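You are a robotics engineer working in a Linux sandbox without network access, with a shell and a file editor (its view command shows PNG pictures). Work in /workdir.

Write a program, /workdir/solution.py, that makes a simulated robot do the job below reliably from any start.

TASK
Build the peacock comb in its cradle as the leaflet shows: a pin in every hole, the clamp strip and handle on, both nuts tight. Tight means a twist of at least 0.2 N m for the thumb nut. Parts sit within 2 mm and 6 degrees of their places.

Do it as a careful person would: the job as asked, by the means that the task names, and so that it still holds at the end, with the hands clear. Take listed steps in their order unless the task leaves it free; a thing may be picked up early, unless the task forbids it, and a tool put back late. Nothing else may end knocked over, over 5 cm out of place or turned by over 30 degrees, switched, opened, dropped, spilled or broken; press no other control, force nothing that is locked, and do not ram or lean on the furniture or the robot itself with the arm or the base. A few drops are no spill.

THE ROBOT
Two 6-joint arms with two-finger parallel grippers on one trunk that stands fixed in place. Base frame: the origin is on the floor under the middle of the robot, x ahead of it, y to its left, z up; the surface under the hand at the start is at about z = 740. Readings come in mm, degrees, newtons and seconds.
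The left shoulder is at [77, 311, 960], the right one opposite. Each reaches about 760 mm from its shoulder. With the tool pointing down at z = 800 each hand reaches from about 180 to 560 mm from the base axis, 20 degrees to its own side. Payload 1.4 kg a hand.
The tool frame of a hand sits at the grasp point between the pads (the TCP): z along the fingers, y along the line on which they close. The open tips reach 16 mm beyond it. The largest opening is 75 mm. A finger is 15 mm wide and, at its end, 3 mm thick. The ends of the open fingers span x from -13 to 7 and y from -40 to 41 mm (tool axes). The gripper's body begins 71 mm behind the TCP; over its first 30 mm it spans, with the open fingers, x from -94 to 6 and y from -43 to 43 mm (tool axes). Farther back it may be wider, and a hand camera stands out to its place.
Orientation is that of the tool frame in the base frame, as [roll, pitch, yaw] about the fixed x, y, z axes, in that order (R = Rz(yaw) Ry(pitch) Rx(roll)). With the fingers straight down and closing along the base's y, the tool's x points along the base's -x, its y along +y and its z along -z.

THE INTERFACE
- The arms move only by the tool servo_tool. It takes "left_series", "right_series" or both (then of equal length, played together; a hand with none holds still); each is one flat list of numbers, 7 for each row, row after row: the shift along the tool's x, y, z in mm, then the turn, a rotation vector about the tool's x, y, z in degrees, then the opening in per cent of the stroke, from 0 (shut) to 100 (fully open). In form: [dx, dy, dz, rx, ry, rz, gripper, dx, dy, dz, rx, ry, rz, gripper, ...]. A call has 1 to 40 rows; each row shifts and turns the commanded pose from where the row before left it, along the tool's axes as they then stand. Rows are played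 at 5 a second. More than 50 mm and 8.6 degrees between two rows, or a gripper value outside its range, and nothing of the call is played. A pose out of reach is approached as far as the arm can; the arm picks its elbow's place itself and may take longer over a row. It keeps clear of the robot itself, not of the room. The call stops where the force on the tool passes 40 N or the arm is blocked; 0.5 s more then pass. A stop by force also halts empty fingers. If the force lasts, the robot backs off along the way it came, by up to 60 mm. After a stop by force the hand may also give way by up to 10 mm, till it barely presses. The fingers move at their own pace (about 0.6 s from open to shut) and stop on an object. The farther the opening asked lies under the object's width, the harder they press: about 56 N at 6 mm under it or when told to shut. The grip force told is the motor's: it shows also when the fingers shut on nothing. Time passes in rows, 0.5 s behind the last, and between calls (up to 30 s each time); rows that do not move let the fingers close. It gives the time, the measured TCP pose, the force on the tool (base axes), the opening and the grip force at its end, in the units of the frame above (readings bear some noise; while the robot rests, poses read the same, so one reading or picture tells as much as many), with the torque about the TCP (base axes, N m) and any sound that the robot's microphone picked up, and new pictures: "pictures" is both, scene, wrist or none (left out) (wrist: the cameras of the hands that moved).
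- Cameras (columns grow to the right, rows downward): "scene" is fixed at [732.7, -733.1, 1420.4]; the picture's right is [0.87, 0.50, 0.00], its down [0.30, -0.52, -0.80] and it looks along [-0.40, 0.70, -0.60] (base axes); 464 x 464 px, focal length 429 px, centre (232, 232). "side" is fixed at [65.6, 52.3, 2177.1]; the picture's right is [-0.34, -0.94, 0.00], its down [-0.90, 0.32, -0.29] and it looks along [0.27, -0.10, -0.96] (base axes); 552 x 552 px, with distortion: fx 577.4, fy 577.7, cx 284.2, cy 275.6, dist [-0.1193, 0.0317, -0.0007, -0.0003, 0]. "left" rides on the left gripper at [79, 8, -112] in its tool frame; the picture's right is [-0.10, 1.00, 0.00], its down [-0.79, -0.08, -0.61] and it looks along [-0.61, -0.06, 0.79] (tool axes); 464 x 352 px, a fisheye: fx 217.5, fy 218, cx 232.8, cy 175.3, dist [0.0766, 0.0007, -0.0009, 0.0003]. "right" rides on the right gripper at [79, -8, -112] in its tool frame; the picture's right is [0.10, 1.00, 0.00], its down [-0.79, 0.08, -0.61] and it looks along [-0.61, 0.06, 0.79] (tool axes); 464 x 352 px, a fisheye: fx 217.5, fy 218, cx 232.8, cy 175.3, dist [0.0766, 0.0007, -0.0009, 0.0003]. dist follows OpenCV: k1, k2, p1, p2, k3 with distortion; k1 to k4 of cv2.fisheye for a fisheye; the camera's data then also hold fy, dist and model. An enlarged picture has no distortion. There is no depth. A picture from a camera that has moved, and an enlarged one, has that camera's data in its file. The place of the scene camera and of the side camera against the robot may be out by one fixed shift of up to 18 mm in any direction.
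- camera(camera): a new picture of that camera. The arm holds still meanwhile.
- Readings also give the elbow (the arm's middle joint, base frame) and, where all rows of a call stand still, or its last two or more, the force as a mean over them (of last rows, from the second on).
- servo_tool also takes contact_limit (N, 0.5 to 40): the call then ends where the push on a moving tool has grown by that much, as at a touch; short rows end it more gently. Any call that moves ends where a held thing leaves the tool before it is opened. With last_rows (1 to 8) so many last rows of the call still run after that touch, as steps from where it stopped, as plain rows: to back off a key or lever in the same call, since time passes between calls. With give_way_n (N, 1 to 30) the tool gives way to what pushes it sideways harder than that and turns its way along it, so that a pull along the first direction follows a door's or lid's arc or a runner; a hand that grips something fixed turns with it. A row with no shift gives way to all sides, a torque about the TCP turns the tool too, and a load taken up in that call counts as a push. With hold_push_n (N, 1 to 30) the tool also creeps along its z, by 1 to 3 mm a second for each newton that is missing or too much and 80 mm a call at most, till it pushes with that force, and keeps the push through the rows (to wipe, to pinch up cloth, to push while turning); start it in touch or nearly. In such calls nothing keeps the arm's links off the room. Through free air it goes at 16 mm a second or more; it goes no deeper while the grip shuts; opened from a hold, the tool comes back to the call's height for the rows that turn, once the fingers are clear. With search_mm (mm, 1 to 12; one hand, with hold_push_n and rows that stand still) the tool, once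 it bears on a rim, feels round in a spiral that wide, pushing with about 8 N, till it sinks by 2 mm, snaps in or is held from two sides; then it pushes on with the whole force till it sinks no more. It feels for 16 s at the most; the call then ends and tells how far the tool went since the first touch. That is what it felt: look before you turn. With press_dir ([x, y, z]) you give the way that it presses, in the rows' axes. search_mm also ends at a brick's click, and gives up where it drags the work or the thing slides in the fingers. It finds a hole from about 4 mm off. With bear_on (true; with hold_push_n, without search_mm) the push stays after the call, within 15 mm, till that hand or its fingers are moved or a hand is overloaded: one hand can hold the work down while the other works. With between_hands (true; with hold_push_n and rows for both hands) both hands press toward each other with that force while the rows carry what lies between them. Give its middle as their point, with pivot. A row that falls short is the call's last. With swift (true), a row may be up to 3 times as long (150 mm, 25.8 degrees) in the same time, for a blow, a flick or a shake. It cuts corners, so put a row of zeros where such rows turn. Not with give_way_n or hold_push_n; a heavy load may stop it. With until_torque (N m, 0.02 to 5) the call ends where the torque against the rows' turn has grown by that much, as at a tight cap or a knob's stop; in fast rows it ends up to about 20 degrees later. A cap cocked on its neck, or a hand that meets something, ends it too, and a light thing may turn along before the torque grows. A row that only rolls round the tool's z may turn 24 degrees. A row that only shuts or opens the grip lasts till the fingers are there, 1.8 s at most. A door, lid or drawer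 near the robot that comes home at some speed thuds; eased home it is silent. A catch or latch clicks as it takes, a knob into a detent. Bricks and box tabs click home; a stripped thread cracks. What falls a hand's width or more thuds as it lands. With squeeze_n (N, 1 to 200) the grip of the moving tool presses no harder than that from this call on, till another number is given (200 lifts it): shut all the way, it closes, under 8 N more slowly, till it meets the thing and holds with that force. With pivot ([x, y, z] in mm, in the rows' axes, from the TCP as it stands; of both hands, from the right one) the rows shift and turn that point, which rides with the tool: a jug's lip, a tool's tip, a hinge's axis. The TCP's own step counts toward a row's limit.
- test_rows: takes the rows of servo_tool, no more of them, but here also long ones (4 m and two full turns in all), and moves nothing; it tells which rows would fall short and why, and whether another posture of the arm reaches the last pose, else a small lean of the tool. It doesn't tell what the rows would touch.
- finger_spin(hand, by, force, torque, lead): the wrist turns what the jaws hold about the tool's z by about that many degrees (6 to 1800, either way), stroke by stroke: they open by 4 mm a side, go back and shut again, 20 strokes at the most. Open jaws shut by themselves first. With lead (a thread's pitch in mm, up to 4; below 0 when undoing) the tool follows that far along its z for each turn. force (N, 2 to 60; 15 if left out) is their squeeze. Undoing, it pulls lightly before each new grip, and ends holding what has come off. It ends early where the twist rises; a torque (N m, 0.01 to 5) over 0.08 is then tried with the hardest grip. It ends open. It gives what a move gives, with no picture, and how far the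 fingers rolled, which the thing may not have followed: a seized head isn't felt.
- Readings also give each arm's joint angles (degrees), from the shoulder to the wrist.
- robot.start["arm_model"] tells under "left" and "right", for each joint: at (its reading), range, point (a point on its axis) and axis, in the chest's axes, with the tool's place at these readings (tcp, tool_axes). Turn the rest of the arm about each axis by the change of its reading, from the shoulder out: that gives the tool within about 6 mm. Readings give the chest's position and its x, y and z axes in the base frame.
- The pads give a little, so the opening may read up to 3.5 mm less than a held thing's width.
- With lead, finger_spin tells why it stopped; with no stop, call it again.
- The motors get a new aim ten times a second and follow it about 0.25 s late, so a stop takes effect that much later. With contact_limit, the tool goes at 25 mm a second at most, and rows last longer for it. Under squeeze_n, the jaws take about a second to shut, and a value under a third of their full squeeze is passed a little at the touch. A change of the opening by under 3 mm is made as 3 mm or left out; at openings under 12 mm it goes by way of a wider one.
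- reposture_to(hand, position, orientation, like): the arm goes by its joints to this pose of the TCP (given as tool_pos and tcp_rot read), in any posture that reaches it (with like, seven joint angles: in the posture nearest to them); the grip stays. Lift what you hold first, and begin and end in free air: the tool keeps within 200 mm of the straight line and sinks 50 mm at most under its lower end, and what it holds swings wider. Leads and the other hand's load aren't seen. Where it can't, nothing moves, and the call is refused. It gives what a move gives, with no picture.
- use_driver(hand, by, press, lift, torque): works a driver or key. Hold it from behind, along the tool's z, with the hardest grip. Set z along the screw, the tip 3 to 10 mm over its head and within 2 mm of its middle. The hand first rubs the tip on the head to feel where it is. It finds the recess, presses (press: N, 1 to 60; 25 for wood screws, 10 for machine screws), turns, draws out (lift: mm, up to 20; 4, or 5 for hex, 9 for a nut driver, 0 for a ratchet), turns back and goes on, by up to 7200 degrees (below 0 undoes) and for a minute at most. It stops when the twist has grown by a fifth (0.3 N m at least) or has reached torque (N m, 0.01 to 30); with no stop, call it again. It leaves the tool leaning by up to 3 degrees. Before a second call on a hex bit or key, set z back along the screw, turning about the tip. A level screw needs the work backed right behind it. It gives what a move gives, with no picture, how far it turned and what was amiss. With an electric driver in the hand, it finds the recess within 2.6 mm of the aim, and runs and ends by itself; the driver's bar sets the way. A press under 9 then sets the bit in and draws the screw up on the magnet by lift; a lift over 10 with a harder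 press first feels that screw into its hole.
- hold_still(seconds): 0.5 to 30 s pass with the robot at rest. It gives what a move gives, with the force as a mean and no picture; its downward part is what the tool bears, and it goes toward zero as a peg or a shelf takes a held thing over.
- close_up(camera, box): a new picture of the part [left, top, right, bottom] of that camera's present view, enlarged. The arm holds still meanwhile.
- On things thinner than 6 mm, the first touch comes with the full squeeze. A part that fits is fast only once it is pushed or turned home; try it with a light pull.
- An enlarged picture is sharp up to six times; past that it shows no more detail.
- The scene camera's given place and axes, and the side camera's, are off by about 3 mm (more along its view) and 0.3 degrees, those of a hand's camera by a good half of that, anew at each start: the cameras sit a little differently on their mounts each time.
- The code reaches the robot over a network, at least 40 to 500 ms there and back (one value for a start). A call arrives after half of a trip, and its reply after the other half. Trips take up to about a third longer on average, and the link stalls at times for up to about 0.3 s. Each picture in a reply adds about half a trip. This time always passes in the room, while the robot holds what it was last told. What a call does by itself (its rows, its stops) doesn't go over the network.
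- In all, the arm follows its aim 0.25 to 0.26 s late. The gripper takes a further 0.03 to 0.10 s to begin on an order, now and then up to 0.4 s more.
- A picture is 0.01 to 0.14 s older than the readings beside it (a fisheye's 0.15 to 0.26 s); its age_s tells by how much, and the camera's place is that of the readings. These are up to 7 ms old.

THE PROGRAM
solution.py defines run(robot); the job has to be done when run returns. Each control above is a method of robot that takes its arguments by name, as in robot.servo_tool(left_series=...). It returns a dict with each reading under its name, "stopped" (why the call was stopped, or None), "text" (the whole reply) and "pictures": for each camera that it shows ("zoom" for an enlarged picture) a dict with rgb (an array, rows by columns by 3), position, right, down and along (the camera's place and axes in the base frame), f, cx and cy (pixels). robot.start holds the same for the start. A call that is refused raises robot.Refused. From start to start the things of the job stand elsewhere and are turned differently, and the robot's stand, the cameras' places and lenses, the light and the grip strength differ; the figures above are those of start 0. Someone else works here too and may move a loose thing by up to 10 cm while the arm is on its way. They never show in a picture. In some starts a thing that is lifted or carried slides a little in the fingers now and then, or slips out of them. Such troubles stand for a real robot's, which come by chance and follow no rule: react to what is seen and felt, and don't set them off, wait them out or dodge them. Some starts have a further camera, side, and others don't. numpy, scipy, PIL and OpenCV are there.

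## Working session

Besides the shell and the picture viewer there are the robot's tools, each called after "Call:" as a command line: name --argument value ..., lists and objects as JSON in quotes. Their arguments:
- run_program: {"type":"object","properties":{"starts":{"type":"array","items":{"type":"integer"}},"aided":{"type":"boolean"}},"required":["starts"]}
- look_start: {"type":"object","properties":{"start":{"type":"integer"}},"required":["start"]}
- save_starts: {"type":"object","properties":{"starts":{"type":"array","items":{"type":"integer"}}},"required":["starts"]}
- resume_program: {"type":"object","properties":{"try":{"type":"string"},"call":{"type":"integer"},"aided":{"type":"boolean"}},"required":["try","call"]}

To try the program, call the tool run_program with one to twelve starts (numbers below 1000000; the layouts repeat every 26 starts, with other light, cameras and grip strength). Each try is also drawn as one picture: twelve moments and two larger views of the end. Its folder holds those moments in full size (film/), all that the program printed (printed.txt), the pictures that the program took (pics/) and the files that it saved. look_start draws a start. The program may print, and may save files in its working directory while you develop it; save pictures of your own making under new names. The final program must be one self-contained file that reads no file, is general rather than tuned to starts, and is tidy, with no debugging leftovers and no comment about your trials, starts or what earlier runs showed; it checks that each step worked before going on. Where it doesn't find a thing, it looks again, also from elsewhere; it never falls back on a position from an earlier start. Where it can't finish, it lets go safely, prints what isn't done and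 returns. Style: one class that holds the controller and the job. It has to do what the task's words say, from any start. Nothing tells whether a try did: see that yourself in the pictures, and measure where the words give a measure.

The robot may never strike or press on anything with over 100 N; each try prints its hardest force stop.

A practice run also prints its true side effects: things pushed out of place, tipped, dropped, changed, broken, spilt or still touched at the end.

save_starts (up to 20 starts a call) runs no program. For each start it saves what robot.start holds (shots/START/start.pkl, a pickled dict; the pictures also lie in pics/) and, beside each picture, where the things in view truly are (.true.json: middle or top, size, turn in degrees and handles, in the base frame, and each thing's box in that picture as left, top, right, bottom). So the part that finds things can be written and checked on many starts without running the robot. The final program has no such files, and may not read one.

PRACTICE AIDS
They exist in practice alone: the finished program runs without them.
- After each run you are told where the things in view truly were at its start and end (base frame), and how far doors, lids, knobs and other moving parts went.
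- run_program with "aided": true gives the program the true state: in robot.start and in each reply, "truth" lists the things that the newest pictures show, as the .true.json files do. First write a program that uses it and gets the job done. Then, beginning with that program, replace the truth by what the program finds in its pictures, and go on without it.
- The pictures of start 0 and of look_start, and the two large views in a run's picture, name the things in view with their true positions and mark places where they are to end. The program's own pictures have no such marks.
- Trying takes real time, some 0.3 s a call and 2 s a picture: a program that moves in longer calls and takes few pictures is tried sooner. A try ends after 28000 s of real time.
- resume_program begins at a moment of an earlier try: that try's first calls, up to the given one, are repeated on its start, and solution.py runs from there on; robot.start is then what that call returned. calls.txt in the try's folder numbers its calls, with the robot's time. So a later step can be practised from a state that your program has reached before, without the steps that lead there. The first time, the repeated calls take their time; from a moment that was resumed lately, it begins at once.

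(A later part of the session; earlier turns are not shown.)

Call:
resume_program --try "055_start225" --call 884

```text
start 225: the program ran to its end; ended at 1955 s after 44 calls; force stops 0; side effects: none; picture: runs/057_start225/film.png
truly, at the start (base frame, mm): comb pin middle [531.0, 130.0, 788.0], turned -90.0 degrees; comb pin middle [531.0, 172.0, 788.0], turned -90.0 degrees; comb pin middle [531.0, 214.0, 788.0], turned -90.0 degrees; comb pin middle [531.0, 256.0, 788.0], turned -90.0 degrees; comb pin middle [531.0, -270.0, 788.0], turned -90.0 degrees; comb pin middle [531.0, -312.0, 788.0], turned -90.0 degrees; comb pin middle [531.0, -354.0, 788.0], turned -90.0 degrees; comb pin middle [531.0, -396.0, 788.0], turned -90.0 degrees; clamp strip middle [406.0, 130.0, 765.0], turned -90.0 degrees; comb handle middle [302.0, -217.0, 751.0], turned 91.0 degrees; thumb nut middle [358.0, -14.0, 760.0], turned -8.0 degrees; thumb nut middle [465.0, -136.0, 760.0], turned 36.0 degrees
truly, at the end (base frame, mm): comb pin middle [500.0, 6.0, 790.0], turned -106.0 degrees; comb pin middle [500.0, -37.0, 790.0], turned -105.0 degrees; comb pin middle [500.0, -81.0, 790.0], turned -60.0 degrees; comb pin middle [500.0, -125.0, 790.0], turned -60.0 degrees; clamp strip middle [511.0, -70.0, 825.0], turned -90.0 degrees; comb handle middle [511.0, -70.0, 851.0], turned -90.0 degrees; thumb nut middle [510.0, 38.0, 839.0], turned 5.0 degrees; thumb nut middle [512.0, -178.0, 839.0], turned -25.0 degrees
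start 225
undo right [-15, -40, -42, -35, -31, -28, -29]
undo left [-37, -31, -24, -22, -20, -17, -7]
```

Call:
resume_program --try "055_start204" --call 957

```text
start 204: the program ran to its end; ended at 2081 s after 44 calls; force stops 0; side effects: none; picture: runs/058_start204/film.png
truly, at the start (base frame, mm): comb pin middle [531.0, 330.0, 788.0], turned -90.0 degrees; comb pin middle [531.0, 372.0, 788.0], turned -90.0 degrees; comb pin middle [531.0, 414.0, 788.0], turned -90.0 degrees; comb pin middle [531.0, 456.0, 788.0], turned -90.0 degrees; comb pin middle [531.0, -70.0, 788.0], turned -90.0 degrees; comb pin middle [531.0, -112.0, 788.0], turned -90.0 degrees; comb pin middle [531.0, -154.0, 788.0], turned -90.0 degrees; comb pin middle [531.0, -196.0, 788.0], turned -90.0 degrees; clamp strip middle [406.0, 330.0, 765.0], turned -90.0 degrees; comb handle middle [402.0, -204.0, 775.0], turned 108.0 degrees; thumb nut middle [473.0, 462.0, 760.0], turned 35.0 degrees; thumb nut middle [480.0, -213.0, 760.0], turned -125.0 degrees
truly, at the end (base frame, mm): comb pin middle [500.0, 207.0, 790.0], turned -105.0 degrees; comb pin middle [500.0, 163.0, 790.0], turned -119.0 degrees; comb pin middle [522.0, 141.0, 790.0], turned -120.0 degrees; comb pin middle [522.0, 185.0, 790.0], turned -120.0 degrees; comb pin middle [500.0, 119.0, 790.0], turned -71.0 degrees; comb pin middle [500.0, 75.0, 790.0], turned -75.0 degrees; comb pin middle [522.0, 53.0, 790.0], turned -46.0 degrees; comb pin middle [522.0, 97.0, 790.0], turned -45.0 degrees; clamp strip middle [511.0, 129.0, 825.0], turned 90.0 degrees; comb handle middle [511.0, 130.0, 851.0], turned 90.0 degrees; thumb nut middle [510.0, 238.0, 839.0], turned 11.0 degrees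; thumb nut middle [512.0, 22.0, 839.0], turned -162.0 degrees; comb bar middle [511.0, 130.0, 821.0], turned -90.0 degrees; kit board middle [481.0, 130.0, 773.0], turned -90.0 degrees
start 204
undo right [-35, -43, -36, -32, -26, -28, -22]
undo left [-40, -34, -30, -30, -21, -16, -13]
```

Call:
resume_program --try "055_start206" --call 780

```text
start 206: the program ran to its end; ended at 1592 s after 44 calls; force stops 0; side effects: none; picture: runs/059_start206/film.png
truly, at the start (base frame, mm): comb pin middle [531.0, 230.0, 788.0], turned -90.0 degrees; comb pin middle [531.0, 272.0, 788.0], turned -90.0 degrees; comb pin middle [531.0, 314.0, 788.0], turned -90.0 degrees; comb pin middle [531.0, 356.0, 788.0], turned -90.0 degrees; comb pin middle [531.0, -170.0, 788.0], turned -90.0 degrees; comb pin middle [531.0, -212.0, 788.0], turned -90.0 degrees; comb pin middle [531.0, -254.0, 788.0], turned -90.0 degrees; comb pin middle [531.0, -296.0, 788.0], turned -90.0 degrees; clamp strip middle [406.0, 230.0, 765.0], turned -90.0 degrees; comb handle middle [359.0, -246.0, 775.0], turned 112.0 degrees; thumb nut middle [503.0, -131.0, 760.0], turned -30.0 degrees; thumb nut middle [342.0, 27.0, 760.0], turned 90.0 degrees
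truly, at the end (base frame, mm): comb pin middle [500.0, 108.0, 790.0], turned -105.0 degrees; comb pin middle [500.0, 64.0, 790.0], turned -119.0 degrees; comb pin middle [522.0, 42.0, 790.0], turned -119.0 degrees; comb pin middle [522.0, 86.0, 790.0], turned -119.0 degrees; comb pin middle [500.0, 20.0, 790.0], turned -74.0 degrees; comb pin middle [500.0, -24.0, 790.0], turned -75.0 degrees; comb pin middle [522.0, -46.0, 790.0], turned -75.0 degrees; comb pin middle [522.0, -2.0, 790.0], turned -60.0 degrees; clamp strip middle [511.0, 30.0, 825.0], turned -89.0 degrees; comb handle middle [511.0, 31.0, 851.0], turned -90.0 degrees; thumb nut middle [512.0, -78.0, 839.0], turned -68.0 degrees; thumb nut middle [510.0, 138.0, 839.0], turned 107.0 degrees
start 206
undo right [-35, -37, -31, -28, -28, -22, -24]
undo left [-35, -27, -25, -21, -15, -11, -12]
```

Call:
resume_program --try "055_start209" --call 804

```text
start 209: the program ran to its end; ended at 1743 s after 45 calls; force stops 0; side effects: none; picture: runs/060_start209/film.png
truly, at the start (base frame, mm): comb pin middle [531.0, 180.0, 788.0], turned -90.0 degrees; comb pin middle [531.0, 222.0, 788.0], turned -90.0 degrees; comb pin middle [531.0, 264.0, 788.0], turned -90.0 degrees; comb pin middle [531.0, 306.0, 788.0], turned -90.0 degrees; comb pin middle [531.0, -220.0, 788.0], turned -90.0 degrees; comb pin middle [531.0, -262.0, 788.0], turned -90.0 degrees; comb pin middle [531.0, -304.0, 788.0], turned -90.0 degrees; comb pin middle [531.0, -346.0, 788.0], turned -90.0 degrees; clamp strip middle [406.0, 180.0, 765.0], turned -90.0 degrees; comb handle middle [450.0, -450.0, 760.0], turned -8.0 degrees; thumb nut middle [336.0, 202.0, 760.0], turned 86.0 degrees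; thumb nut middle [495.0, -203.0, 760.0], turned -40.0 degrees
truly, at the end (base frame, mm): comb pin middle [500.0, 56.0, 790.0], turned -105.0 degrees; comb pin middle [500.0, 12.0, 790.0], turned -105.0 degrees; comb pin middle [522.0, -10.0, 790.0], turned -120.0 degrees; comb pin middle [522.0, 34.0, 790.0], turned -120.0 degrees; comb pin middle [500.0, -32.0, 790.0], turned -75.0 degrees; comb pin middle [500.0, -76.0, 790.0], turned -60.0 degrees; comb pin middle [523.0, -98.0, 790.0], turned -75.0 degrees; comb pin middle [522.0, -53.0, 790.0], turned -61.0 degrees; clamp strip middle [511.0, -20.0, 825.0], turned -90.0 degrees; comb handle middle [511.0, -21.0, 851.0], turned 91.0 degrees; thumb nut middle [510.0, 87.0, 839.0], turned 80.0 degrees; thumb nut middle [512.0, -129.0, 839.0], turned -80.0 degrees
start 209
undo right [-35, -38, -30, -25, -29, -20, -22]
undo left [-39, -31, -20, -12, -15, -21, -18]
```

Call:
resume_program --try "055_start211" --call 803

```text
start 211: the program ran to its end; ended at 1639 s after 45 calls; force stops 0; side effects: none; picture: runs/061_start211/film.png
truly, at the start (base frame, mm): comb pin middle [531.0, 230.0, 788.0], turned -90.0 degrees; comb pin middle [531.0, 272.0, 788.0], turned -90.0 degrees; comb pin middle [531.0, 314.0, 788.0], turned -90.0 degrees; comb pin middle [531.0, 356.0, 788.0], turned -90.0 degrees; comb pin middle [531.0, -170.0, 788.0], turned -90.0 degrees; comb pin middle [531.0, -212.0, 788.0], turned -90.0 degrees; comb pin middle [531.0, -254.0, 788.0], turned -90.0 degrees; comb pin middle [531.0, -296.0, 788.0], turned -90.0 degrees; clamp strip middle [406.0, 230.0, 765.0], turned -90.0 degrees; comb handle middle [436.0, -325.0, 770.0], turned -90.0 degrees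; thumb nut middle [337.0, -124.0, 760.0], turned -175.0 degrees; thumb nut middle [348.0, 260.0, 760.0], turned -52.0 degrees
truly, at the end (base frame, mm): comb pin middle [500.0, 108.0, 790.0], turned -105.0 degrees; comb pin middle [500.0, 63.0, 790.0], turned -119.0 degrees; comb pin middle [522.0, 42.0, 790.0], turned -119.0 degrees; comb pin middle [522.0, 86.0, 790.0], turned -119.0 degrees; comb pin middle [500.0, 20.0, 790.0], turned -73.0 degrees; comb pin middle [500.0, -24.0, 790.0], turned -74.0 degrees; comb pin middle [522.0, -46.0, 790.0], turned -74.0 degrees; comb pin middle [522.0, -2.0, 790.0], turned -60.0 degrees; clamp strip middle [511.0, 30.0, 825.0], turned -90.0 degrees; comb handle middle [511.0, 31.0, 851.0], turned 90.0 degrees; thumb nut middle [512.0, -78.0, 839.0], turned 133.0 degrees; thumb nut middle [510.0, 138.0, 839.0], turned -59.0 degrees
start 211
undo right [-40, -49, -34, -31, -30, -29, -18]
undo left [-42, -40, -35, -27, -23, -16, -11]
```

```bash
cd /workdir && wc -l solution.py old/final_055.py && (cmp solution.py old/final_055.py || true) && cmp old/final_055.py runs/055_start204/solution.py && echo "final_055 = the tested file"; ls -d runs/05[5-9]* runs/06* ; for d in runs/05[7-9]_* runs/06*_*; do cat $d/printed.txt; done
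```

```text
  1721 solution.py
  1596 old/final_055.py
  3317 total
solution.py old/final_055.py differ: byte 50183, line 980
final_055 = the tested file
runs/055_start204
runs/055_start206
runs/055_start209
runs/055_start211
runs/055_start212
runs/055_start217
runs/055_start218
runs/055_start220
runs/055_start225
runs/055_start229
runs/057_start225
runs/058_start204
runs/059_start206
runs/060_start209
runs/061_start211
start 225
undo right [-15, -40, -42, -35, -31, -28, -29]
undo left [-37, -31, -24, -22, -20, -17, -7]
start 204
undo right [-35, -43, -36, -32, -26, -28, -22]
undo left [-40, -34, -30, -30, -21, -16, -13]
start 206
undo right [-35, -37, -31, -28, -28, -22, -24]
undo left [-35, -27, -25, -21, -15, -11, -12]
start 209
undo right [-35, -38, -30, -25, -29, -20, -22]
undo left [-39, -31, -20, -12, -15, -21, -18]
start 211
undo right [-40, -49, -34, -31, -30, -29, -18]
undo left [-42, -40, -35, -27, -23, -16, -11]
```

Call:
resume_program --try "055_start212" --call 819

```text
start 212: the program ran to its end; ended at 1696 s after 44 calls; force stops 0; side effects: none; picture: runs/062_start212/film.png
truly, at the start (base frame, mm): comb pin middle [531.0, 180.0, 788.0], turned -90.0 degrees; comb pin middle [531.0, 222.0, 788.0], turned -90.0 degrees; comb pin middle [531.0, 264.0, 788.0], turned -90.0 degrees; comb pin middle [531.0, 306.0, 788.0], turned -90.0 degrees; comb pin middle [531.0, -220.0, 788.0], turned -90.0 degrees; comb pin middle [531.0, -262.0, 788.0], turned -90.0 degrees; comb pin middle [531.0, -304.0, 788.0], turned -90.0 degrees; comb pin middle [531.0, -346.0, 788.0], turned -90.0 degrees; clamp strip middle [406.0, 180.0, 765.0], turned -90.0 degrees; comb handle middle [406.0, -220.0, 775.0], turned -90.0 degrees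; thumb nut middle [466.0, -125.0, 760.0], turned 28.0 degrees; thumb nut middle [321.0, -119.0, 752.0], turned 163.0 degrees; comb bar middle [511.0, -20.0, 821.0], turned -90.0 degrees; kit board middle [481.0, -20.0, 773.0], turned -90.0 degrees
truly, at the end (base frame, mm): comb pin middle [500.0, 57.0, 790.0], turned -104.0 degrees; comb pin middle [500.0, 13.0, 790.0], turned -105.0 degrees; comb pin middle [522.0, -9.0, 790.0], turned -119.0 degrees; comb pin middle [522.0, 35.0, 790.0], turned -120.0 degrees; comb pin middle [500.0, -31.0, 790.0], turned -75.0 degrees; comb pin middle [501.0, -75.0, 790.0], turned -60.0 degrees; comb pin middle [522.0, -97.0, 790.0], turned -75.0 degrees; comb pin middle [522.0, -53.0, 790.0], turned -61.0 degrees; clamp strip middle [511.0, -19.0, 825.0], turned -90.0 degrees; comb handle middle [511.0, -20.0, 851.0], turned -90.0 degrees; thumb nut middle [512.0, -128.0, 839.0], turned 12.0 degrees; thumb nut middle [510.0, 88.0, 839.0], turned 23.0 degrees
start 212
undo right [-32, -40, -33, -33, -26, -26, -25]
undo left [-10, -40, -33, -31, -26, -24, -16]
```

Call:
resume_program --try "055_start217" --call 803

```text
start 217: the program ran to its end; ended at 1907 s after 43 calls; force stops 0; side effects: none; picture: runs/063_start217/film.png
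truly, at the start (base frame, mm): comb pin middle [531.0, 280.0, 788.0], turned -90.0 degrees; comb pin middle [531.0, 322.0, 788.0], turned -90.0 degrees; comb pin middle [531.0, 364.0, 788.0], turned -90.0 degrees; comb pin middle [531.0, 406.0, 788.0], turned -90.0 degrees; comb pin middle [531.0, -120.0, 788.0], turned -90.0 degrees; comb pin middle [531.0, -162.0, 788.0], turned -90.0 degrees; comb pin middle [531.0, -204.0, 788.0], turned -90.0 degrees; comb pin middle [531.0, -246.0, 788.0], turned -90.0 degrees; clamp strip middle [406.0, 280.0, 765.0], turned -90.0 degrees; comb handle middle [445.0, -235.0, 775.0], turned -87.0 degrees; thumb nut middle [336.0, 314.0, 760.0], turned -117.0 degrees; thumb nut middle [317.0, 79.0, 747.0], turned -85.0 degrees; comb bar middle [511.0, 80.0, 821.0], turned -90.0 degrees; kit board middle [481.0, 80.0, 773.0], turned -90.0 degrees
truly, at the end (base frame, mm): comb pin middle [500.0, 157.0, 790.0], turned -104.0 degrees; comb pin middle [500.0, 112.0, 790.0], turned -119.0 degrees; comb pin middle [522.0, 91.0, 790.0], turned -120.0 degrees; comb pin middle [521.0, 134.0, 790.0], turned -119.0 degrees; comb pin middle [500.0, 69.0, 790.0], turned -59.0 degrees; comb pin middle [501.0, 24.0, 790.0], turned -74.0 degrees; comb pin middle [523.0, 3.0, 790.0], turned -89.0 degrees; comb pin middle [522.0, 47.0, 790.0], turned -59.0 degrees; clamp strip middle [511.0, 80.0, 825.0], turned -89.0 degrees; comb handle middle [511.0, 80.0, 851.0], turned -90.0 degrees; thumb nut middle [512.0, -29.0, 839.0], turned 147.0 degrees; thumb nut middle [510.0, 187.0, 839.0], turned -91.0 degrees
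start 217
undo right [-36, -36, -34, -30, -30, -28, -24]
undo left [-40, -30, -26, -24, -17, -11, -13]
```

Call:
resume_program --try "055_start218" --call 793

```text
start 218: the program ran to its end; ended at 2016 s after 47 calls; force stops 0; side effects: none; picture: runs/064_start218/film.png
truly, at the start (base frame, mm): comb pin middle [531.0, 280.0, 788.0], turned -90.0 degrees; comb pin middle [531.0, 322.0, 788.0], turned -90.0 degrees; comb pin middle [531.0, 364.0, 788.0], turned -90.0 degrees; comb pin middle [531.0, 406.0, 788.0], turned -90.0 degrees; comb pin middle [531.0, -120.0, 788.0], turned -90.0 degrees; comb pin middle [531.0, -162.0, 788.0], turned -90.0 degrees; comb pin middle [531.0, -204.0, 788.0], turned -90.0 degrees; comb pin middle [531.0, -246.0, 788.0], turned -90.0 degrees; clamp strip middle [406.0, 280.0, 765.0], turned -90.0 degrees; comb handle middle [375.0, -164.0, 775.0], turned 115.0 degrees; thumb nut middle [347.0, 178.0, 760.0], turned 144.0 degrees; thumb nut middle [493.0, -215.0, 760.0], turned -157.0 degrees; comb bar middle [511.0, 80.0, 821.0], turned -90.0 degrees; kit board middle [481.0, 80.0, 773.0], turned -90.0 degrees
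truly, at the end (base frame, mm): comb pin middle [500.0, 156.0, 790.0], turned -104.0 degrees; comb pin middle [500.0, 112.0, 790.0], turned -119.0 degrees; comb pin middle [522.0, 91.0, 790.0], turned -120.0 degrees; comb pin middle [522.0, 134.0, 790.0], turned -134.0 degrees; comb pin middle [500.0, 69.0, 790.0], turned -60.0 degrees; comb pin middle [500.0, 24.0, 790.0], turned -75.0 degrees; comb pin middle [523.0, 3.0, 790.0], turned -90.0 degrees; comb pin middle [522.0, 47.0, 790.0], turned -45.0 degrees; clamp strip middle [511.0, 79.0, 825.0], turned -90.0 degrees; comb handle middle [511.0, 79.0, 851.0], turned 90.0 degrees; thumb nut middle [510.0, 188.0, 839.0], turned 149.0 degrees; thumb nut middle [512.0, -28.0, 839.0], turned -176.0 degrees
start 218
undo right [-38, -32, -31, -31, -25, -21, -23]
undo left [-34, -40, -29, -25, -19, -17, -13]
```

Call:
resume_program --try "055_start220" --call 818

```text
start 220: the program ran to its end; ended at 1656 s after 44 calls; force stops 0; side effects: none; picture: runs/065_start220/film.png
truly, at the start (base frame, mm): comb pin middle [531.0, 130.0, 788.0], turned -90.0 degrees; comb pin middle [531.0, 172.0, 788.0], turned -90.0 degrees; comb pin middle [531.0, 214.0, 788.0], turned -90.0 degrees; comb pin middle [531.0, 256.0, 788.0], turned -90.0 degrees; comb pin middle [531.0, -270.0, 788.0], turned -90.0 degrees; comb pin middle [531.0, -312.0, 788.0], turned -90.0 degrees; comb pin middle [531.0, -354.0, 788.0], turned -90.0 degrees; comb pin middle [531.0, -396.0, 788.0], turned -90.0 degrees; clamp strip middle [406.0, 130.0, 765.0], turned -90.0 degrees; comb handle middle [357.0, -167.0, 775.0], turned -77.0 degrees; thumb nut middle [449.0, -214.0, 760.0], turned 48.0 degrees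; thumb nut middle [318.0, 78.0, 749.0], turned 31.0 degrees; comb bar middle [511.0, -70.0, 821.0], turned -90.0 degrees; kit board middle [481.0, -70.0, 773.0], turned -90.0 degrees
truly, at the end (base frame, mm): comb pin middle [500.0, 7.0, 790.0], turned -105.0 degrees; comb pin middle [499.0, -37.0, 790.0], turned -104.0 degrees; comb pin middle [522.0, -59.0, 790.0], turned -119.0 degrees; comb pin middle [521.0, -15.0, 790.0], turned -119.0 degrees; comb pin middle [500.0, -81.0, 790.0], turned -60.0 degrees; comb pin middle [500.0, -125.0, 790.0], turned -74.0 degrees; comb pin middle [522.0, -147.0, 790.0], turned -60.0 degrees; comb pin middle [522.0, -103.0, 790.0], turned -60.0 degrees; clamp strip middle [511.0, -70.0, 825.0], turned -90.0 degrees; comb handle middle [511.0, -70.0, 851.0], turned -90.0 degrees; thumb nut middle [512.0, -178.0, 839.0], turned -3.0 degrees; thumb nut middle [510.0, 38.0, 839.0], turned 20.0 degrees
start 220
undo right [-18, -37, -38, -25, -30, -20, -23]
undo left [-38, -33, -23, -20, -15, -16, -10]
```

Call:
resume_program --try "055_start229" --call 841

```text
start 229: the program ran to its end; ended at 1768 s after 46 calls; force stops 0; side effects: none; picture: runs/066_start229/film.png
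truly, at the start (base frame, mm): comb pin middle [531.0, 230.0, 788.0], turned -90.0 degrees; comb pin middle [531.0, 272.0, 788.0], turned -90.0 degrees; comb pin middle [531.0, 314.0, 788.0], turned -90.0 degrees; comb pin middle [531.0, 356.0, 788.0], turned -90.0 degrees; comb pin middle [531.0, -170.0, 788.0], turned -90.0 degrees; comb pin middle [531.0, -212.0, 788.0], turned -90.0 degrees; comb pin middle [531.0, -254.0, 788.0], turned -90.0 degrees; comb pin middle [531.0, -296.0, 788.0], turned -90.0 degrees; clamp strip middle [406.0, 230.0, 765.0], turned -90.0 degrees; comb handle middle [493.0, -380.0, 770.0], turned -22.0 degrees; thumb nut middle [460.0, -204.0, 760.0], turned -24.0 degrees; thumb nut middle [317.0, 107.0, 747.0], turned 40.0 degrees; comb bar middle [511.0, 30.0, 821.0], turned -90.0 degrees; kit board middle [481.0, 30.0, 773.0], turned -90.0 degrees
truly, at the end (base frame, mm): comb pin middle [500.0, 108.0, 790.0], turned -105.0 degrees; comb pin middle [501.0, 63.0, 790.0], turned -119.0 degrees; comb pin middle [522.0, 41.0, 790.0], turned -120.0 degrees; comb pin middle [522.0, 85.0, 790.0], turned -120.0 degrees; comb pin middle [500.0, 19.0, 790.0], turned -60.0 degrees; comb pin middle [501.0, -25.0, 790.0], turned -75.0 degrees; comb pin middle [522.0, -47.0, 790.0], turned -75.0 degrees; comb pin middle [522.0, -3.0, 790.0], turned -60.0 degrees; clamp strip middle [512.0, 31.0, 825.0], turned -90.0 degrees; comb handle middle [512.0, 31.0, 851.0], turned 90.0 degrees; thumb nut middle [512.0, -78.0, 839.0], turned -77.0 degrees; thumb nut middle [511.0, 138.0, 839.0], turned -3.0 degrees
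start 229
undo right [-22, -15, -40, -38, -32, -31, -23]
undo left [-29, -10, -28, -43, -39, -29, -24]
```

```bash
cd /workdir && cp old/final_055.py solution.py && for d in runs/055_start*; do cmp solution.py $d/solution.py || echo DIFF $d; done; python3 -m py_compile solution.py && echo compiles; wc -l solution.py; grep -nE "\b(snap|dump|pickle|truth|undo|ENDS)\b|\bopen\(|^\s*log\(" solution.py; grep -nE "^class |^def run|^import|^from" solution.py; grep -n "print(" solution.py; grep -niE "#.*\b(trial|start [0-9]|run [0-9]|earlier)\b" solution.py
```

```text
compiles
1596 solution.py
7:from contextlib import suppress
8:from functools import lru_cache
9:from itertools import product
10:from types import SimpleNamespace
12:import cv2
13:import numpy as np
14:from scipy.spatial import ConvexHull
15:from scipy.spatial.distance import cdist
16:from scipy.spatial.transform import Rotation
737:class Unfinished(Exception):
741:class CombBuilder:
1595:def run(robot):
1585:            print('The comb is built and both nuts are tight.')
1587:            print(f'Not done: {", ".join(name for name, _ in steps)} ({reason}).')
```

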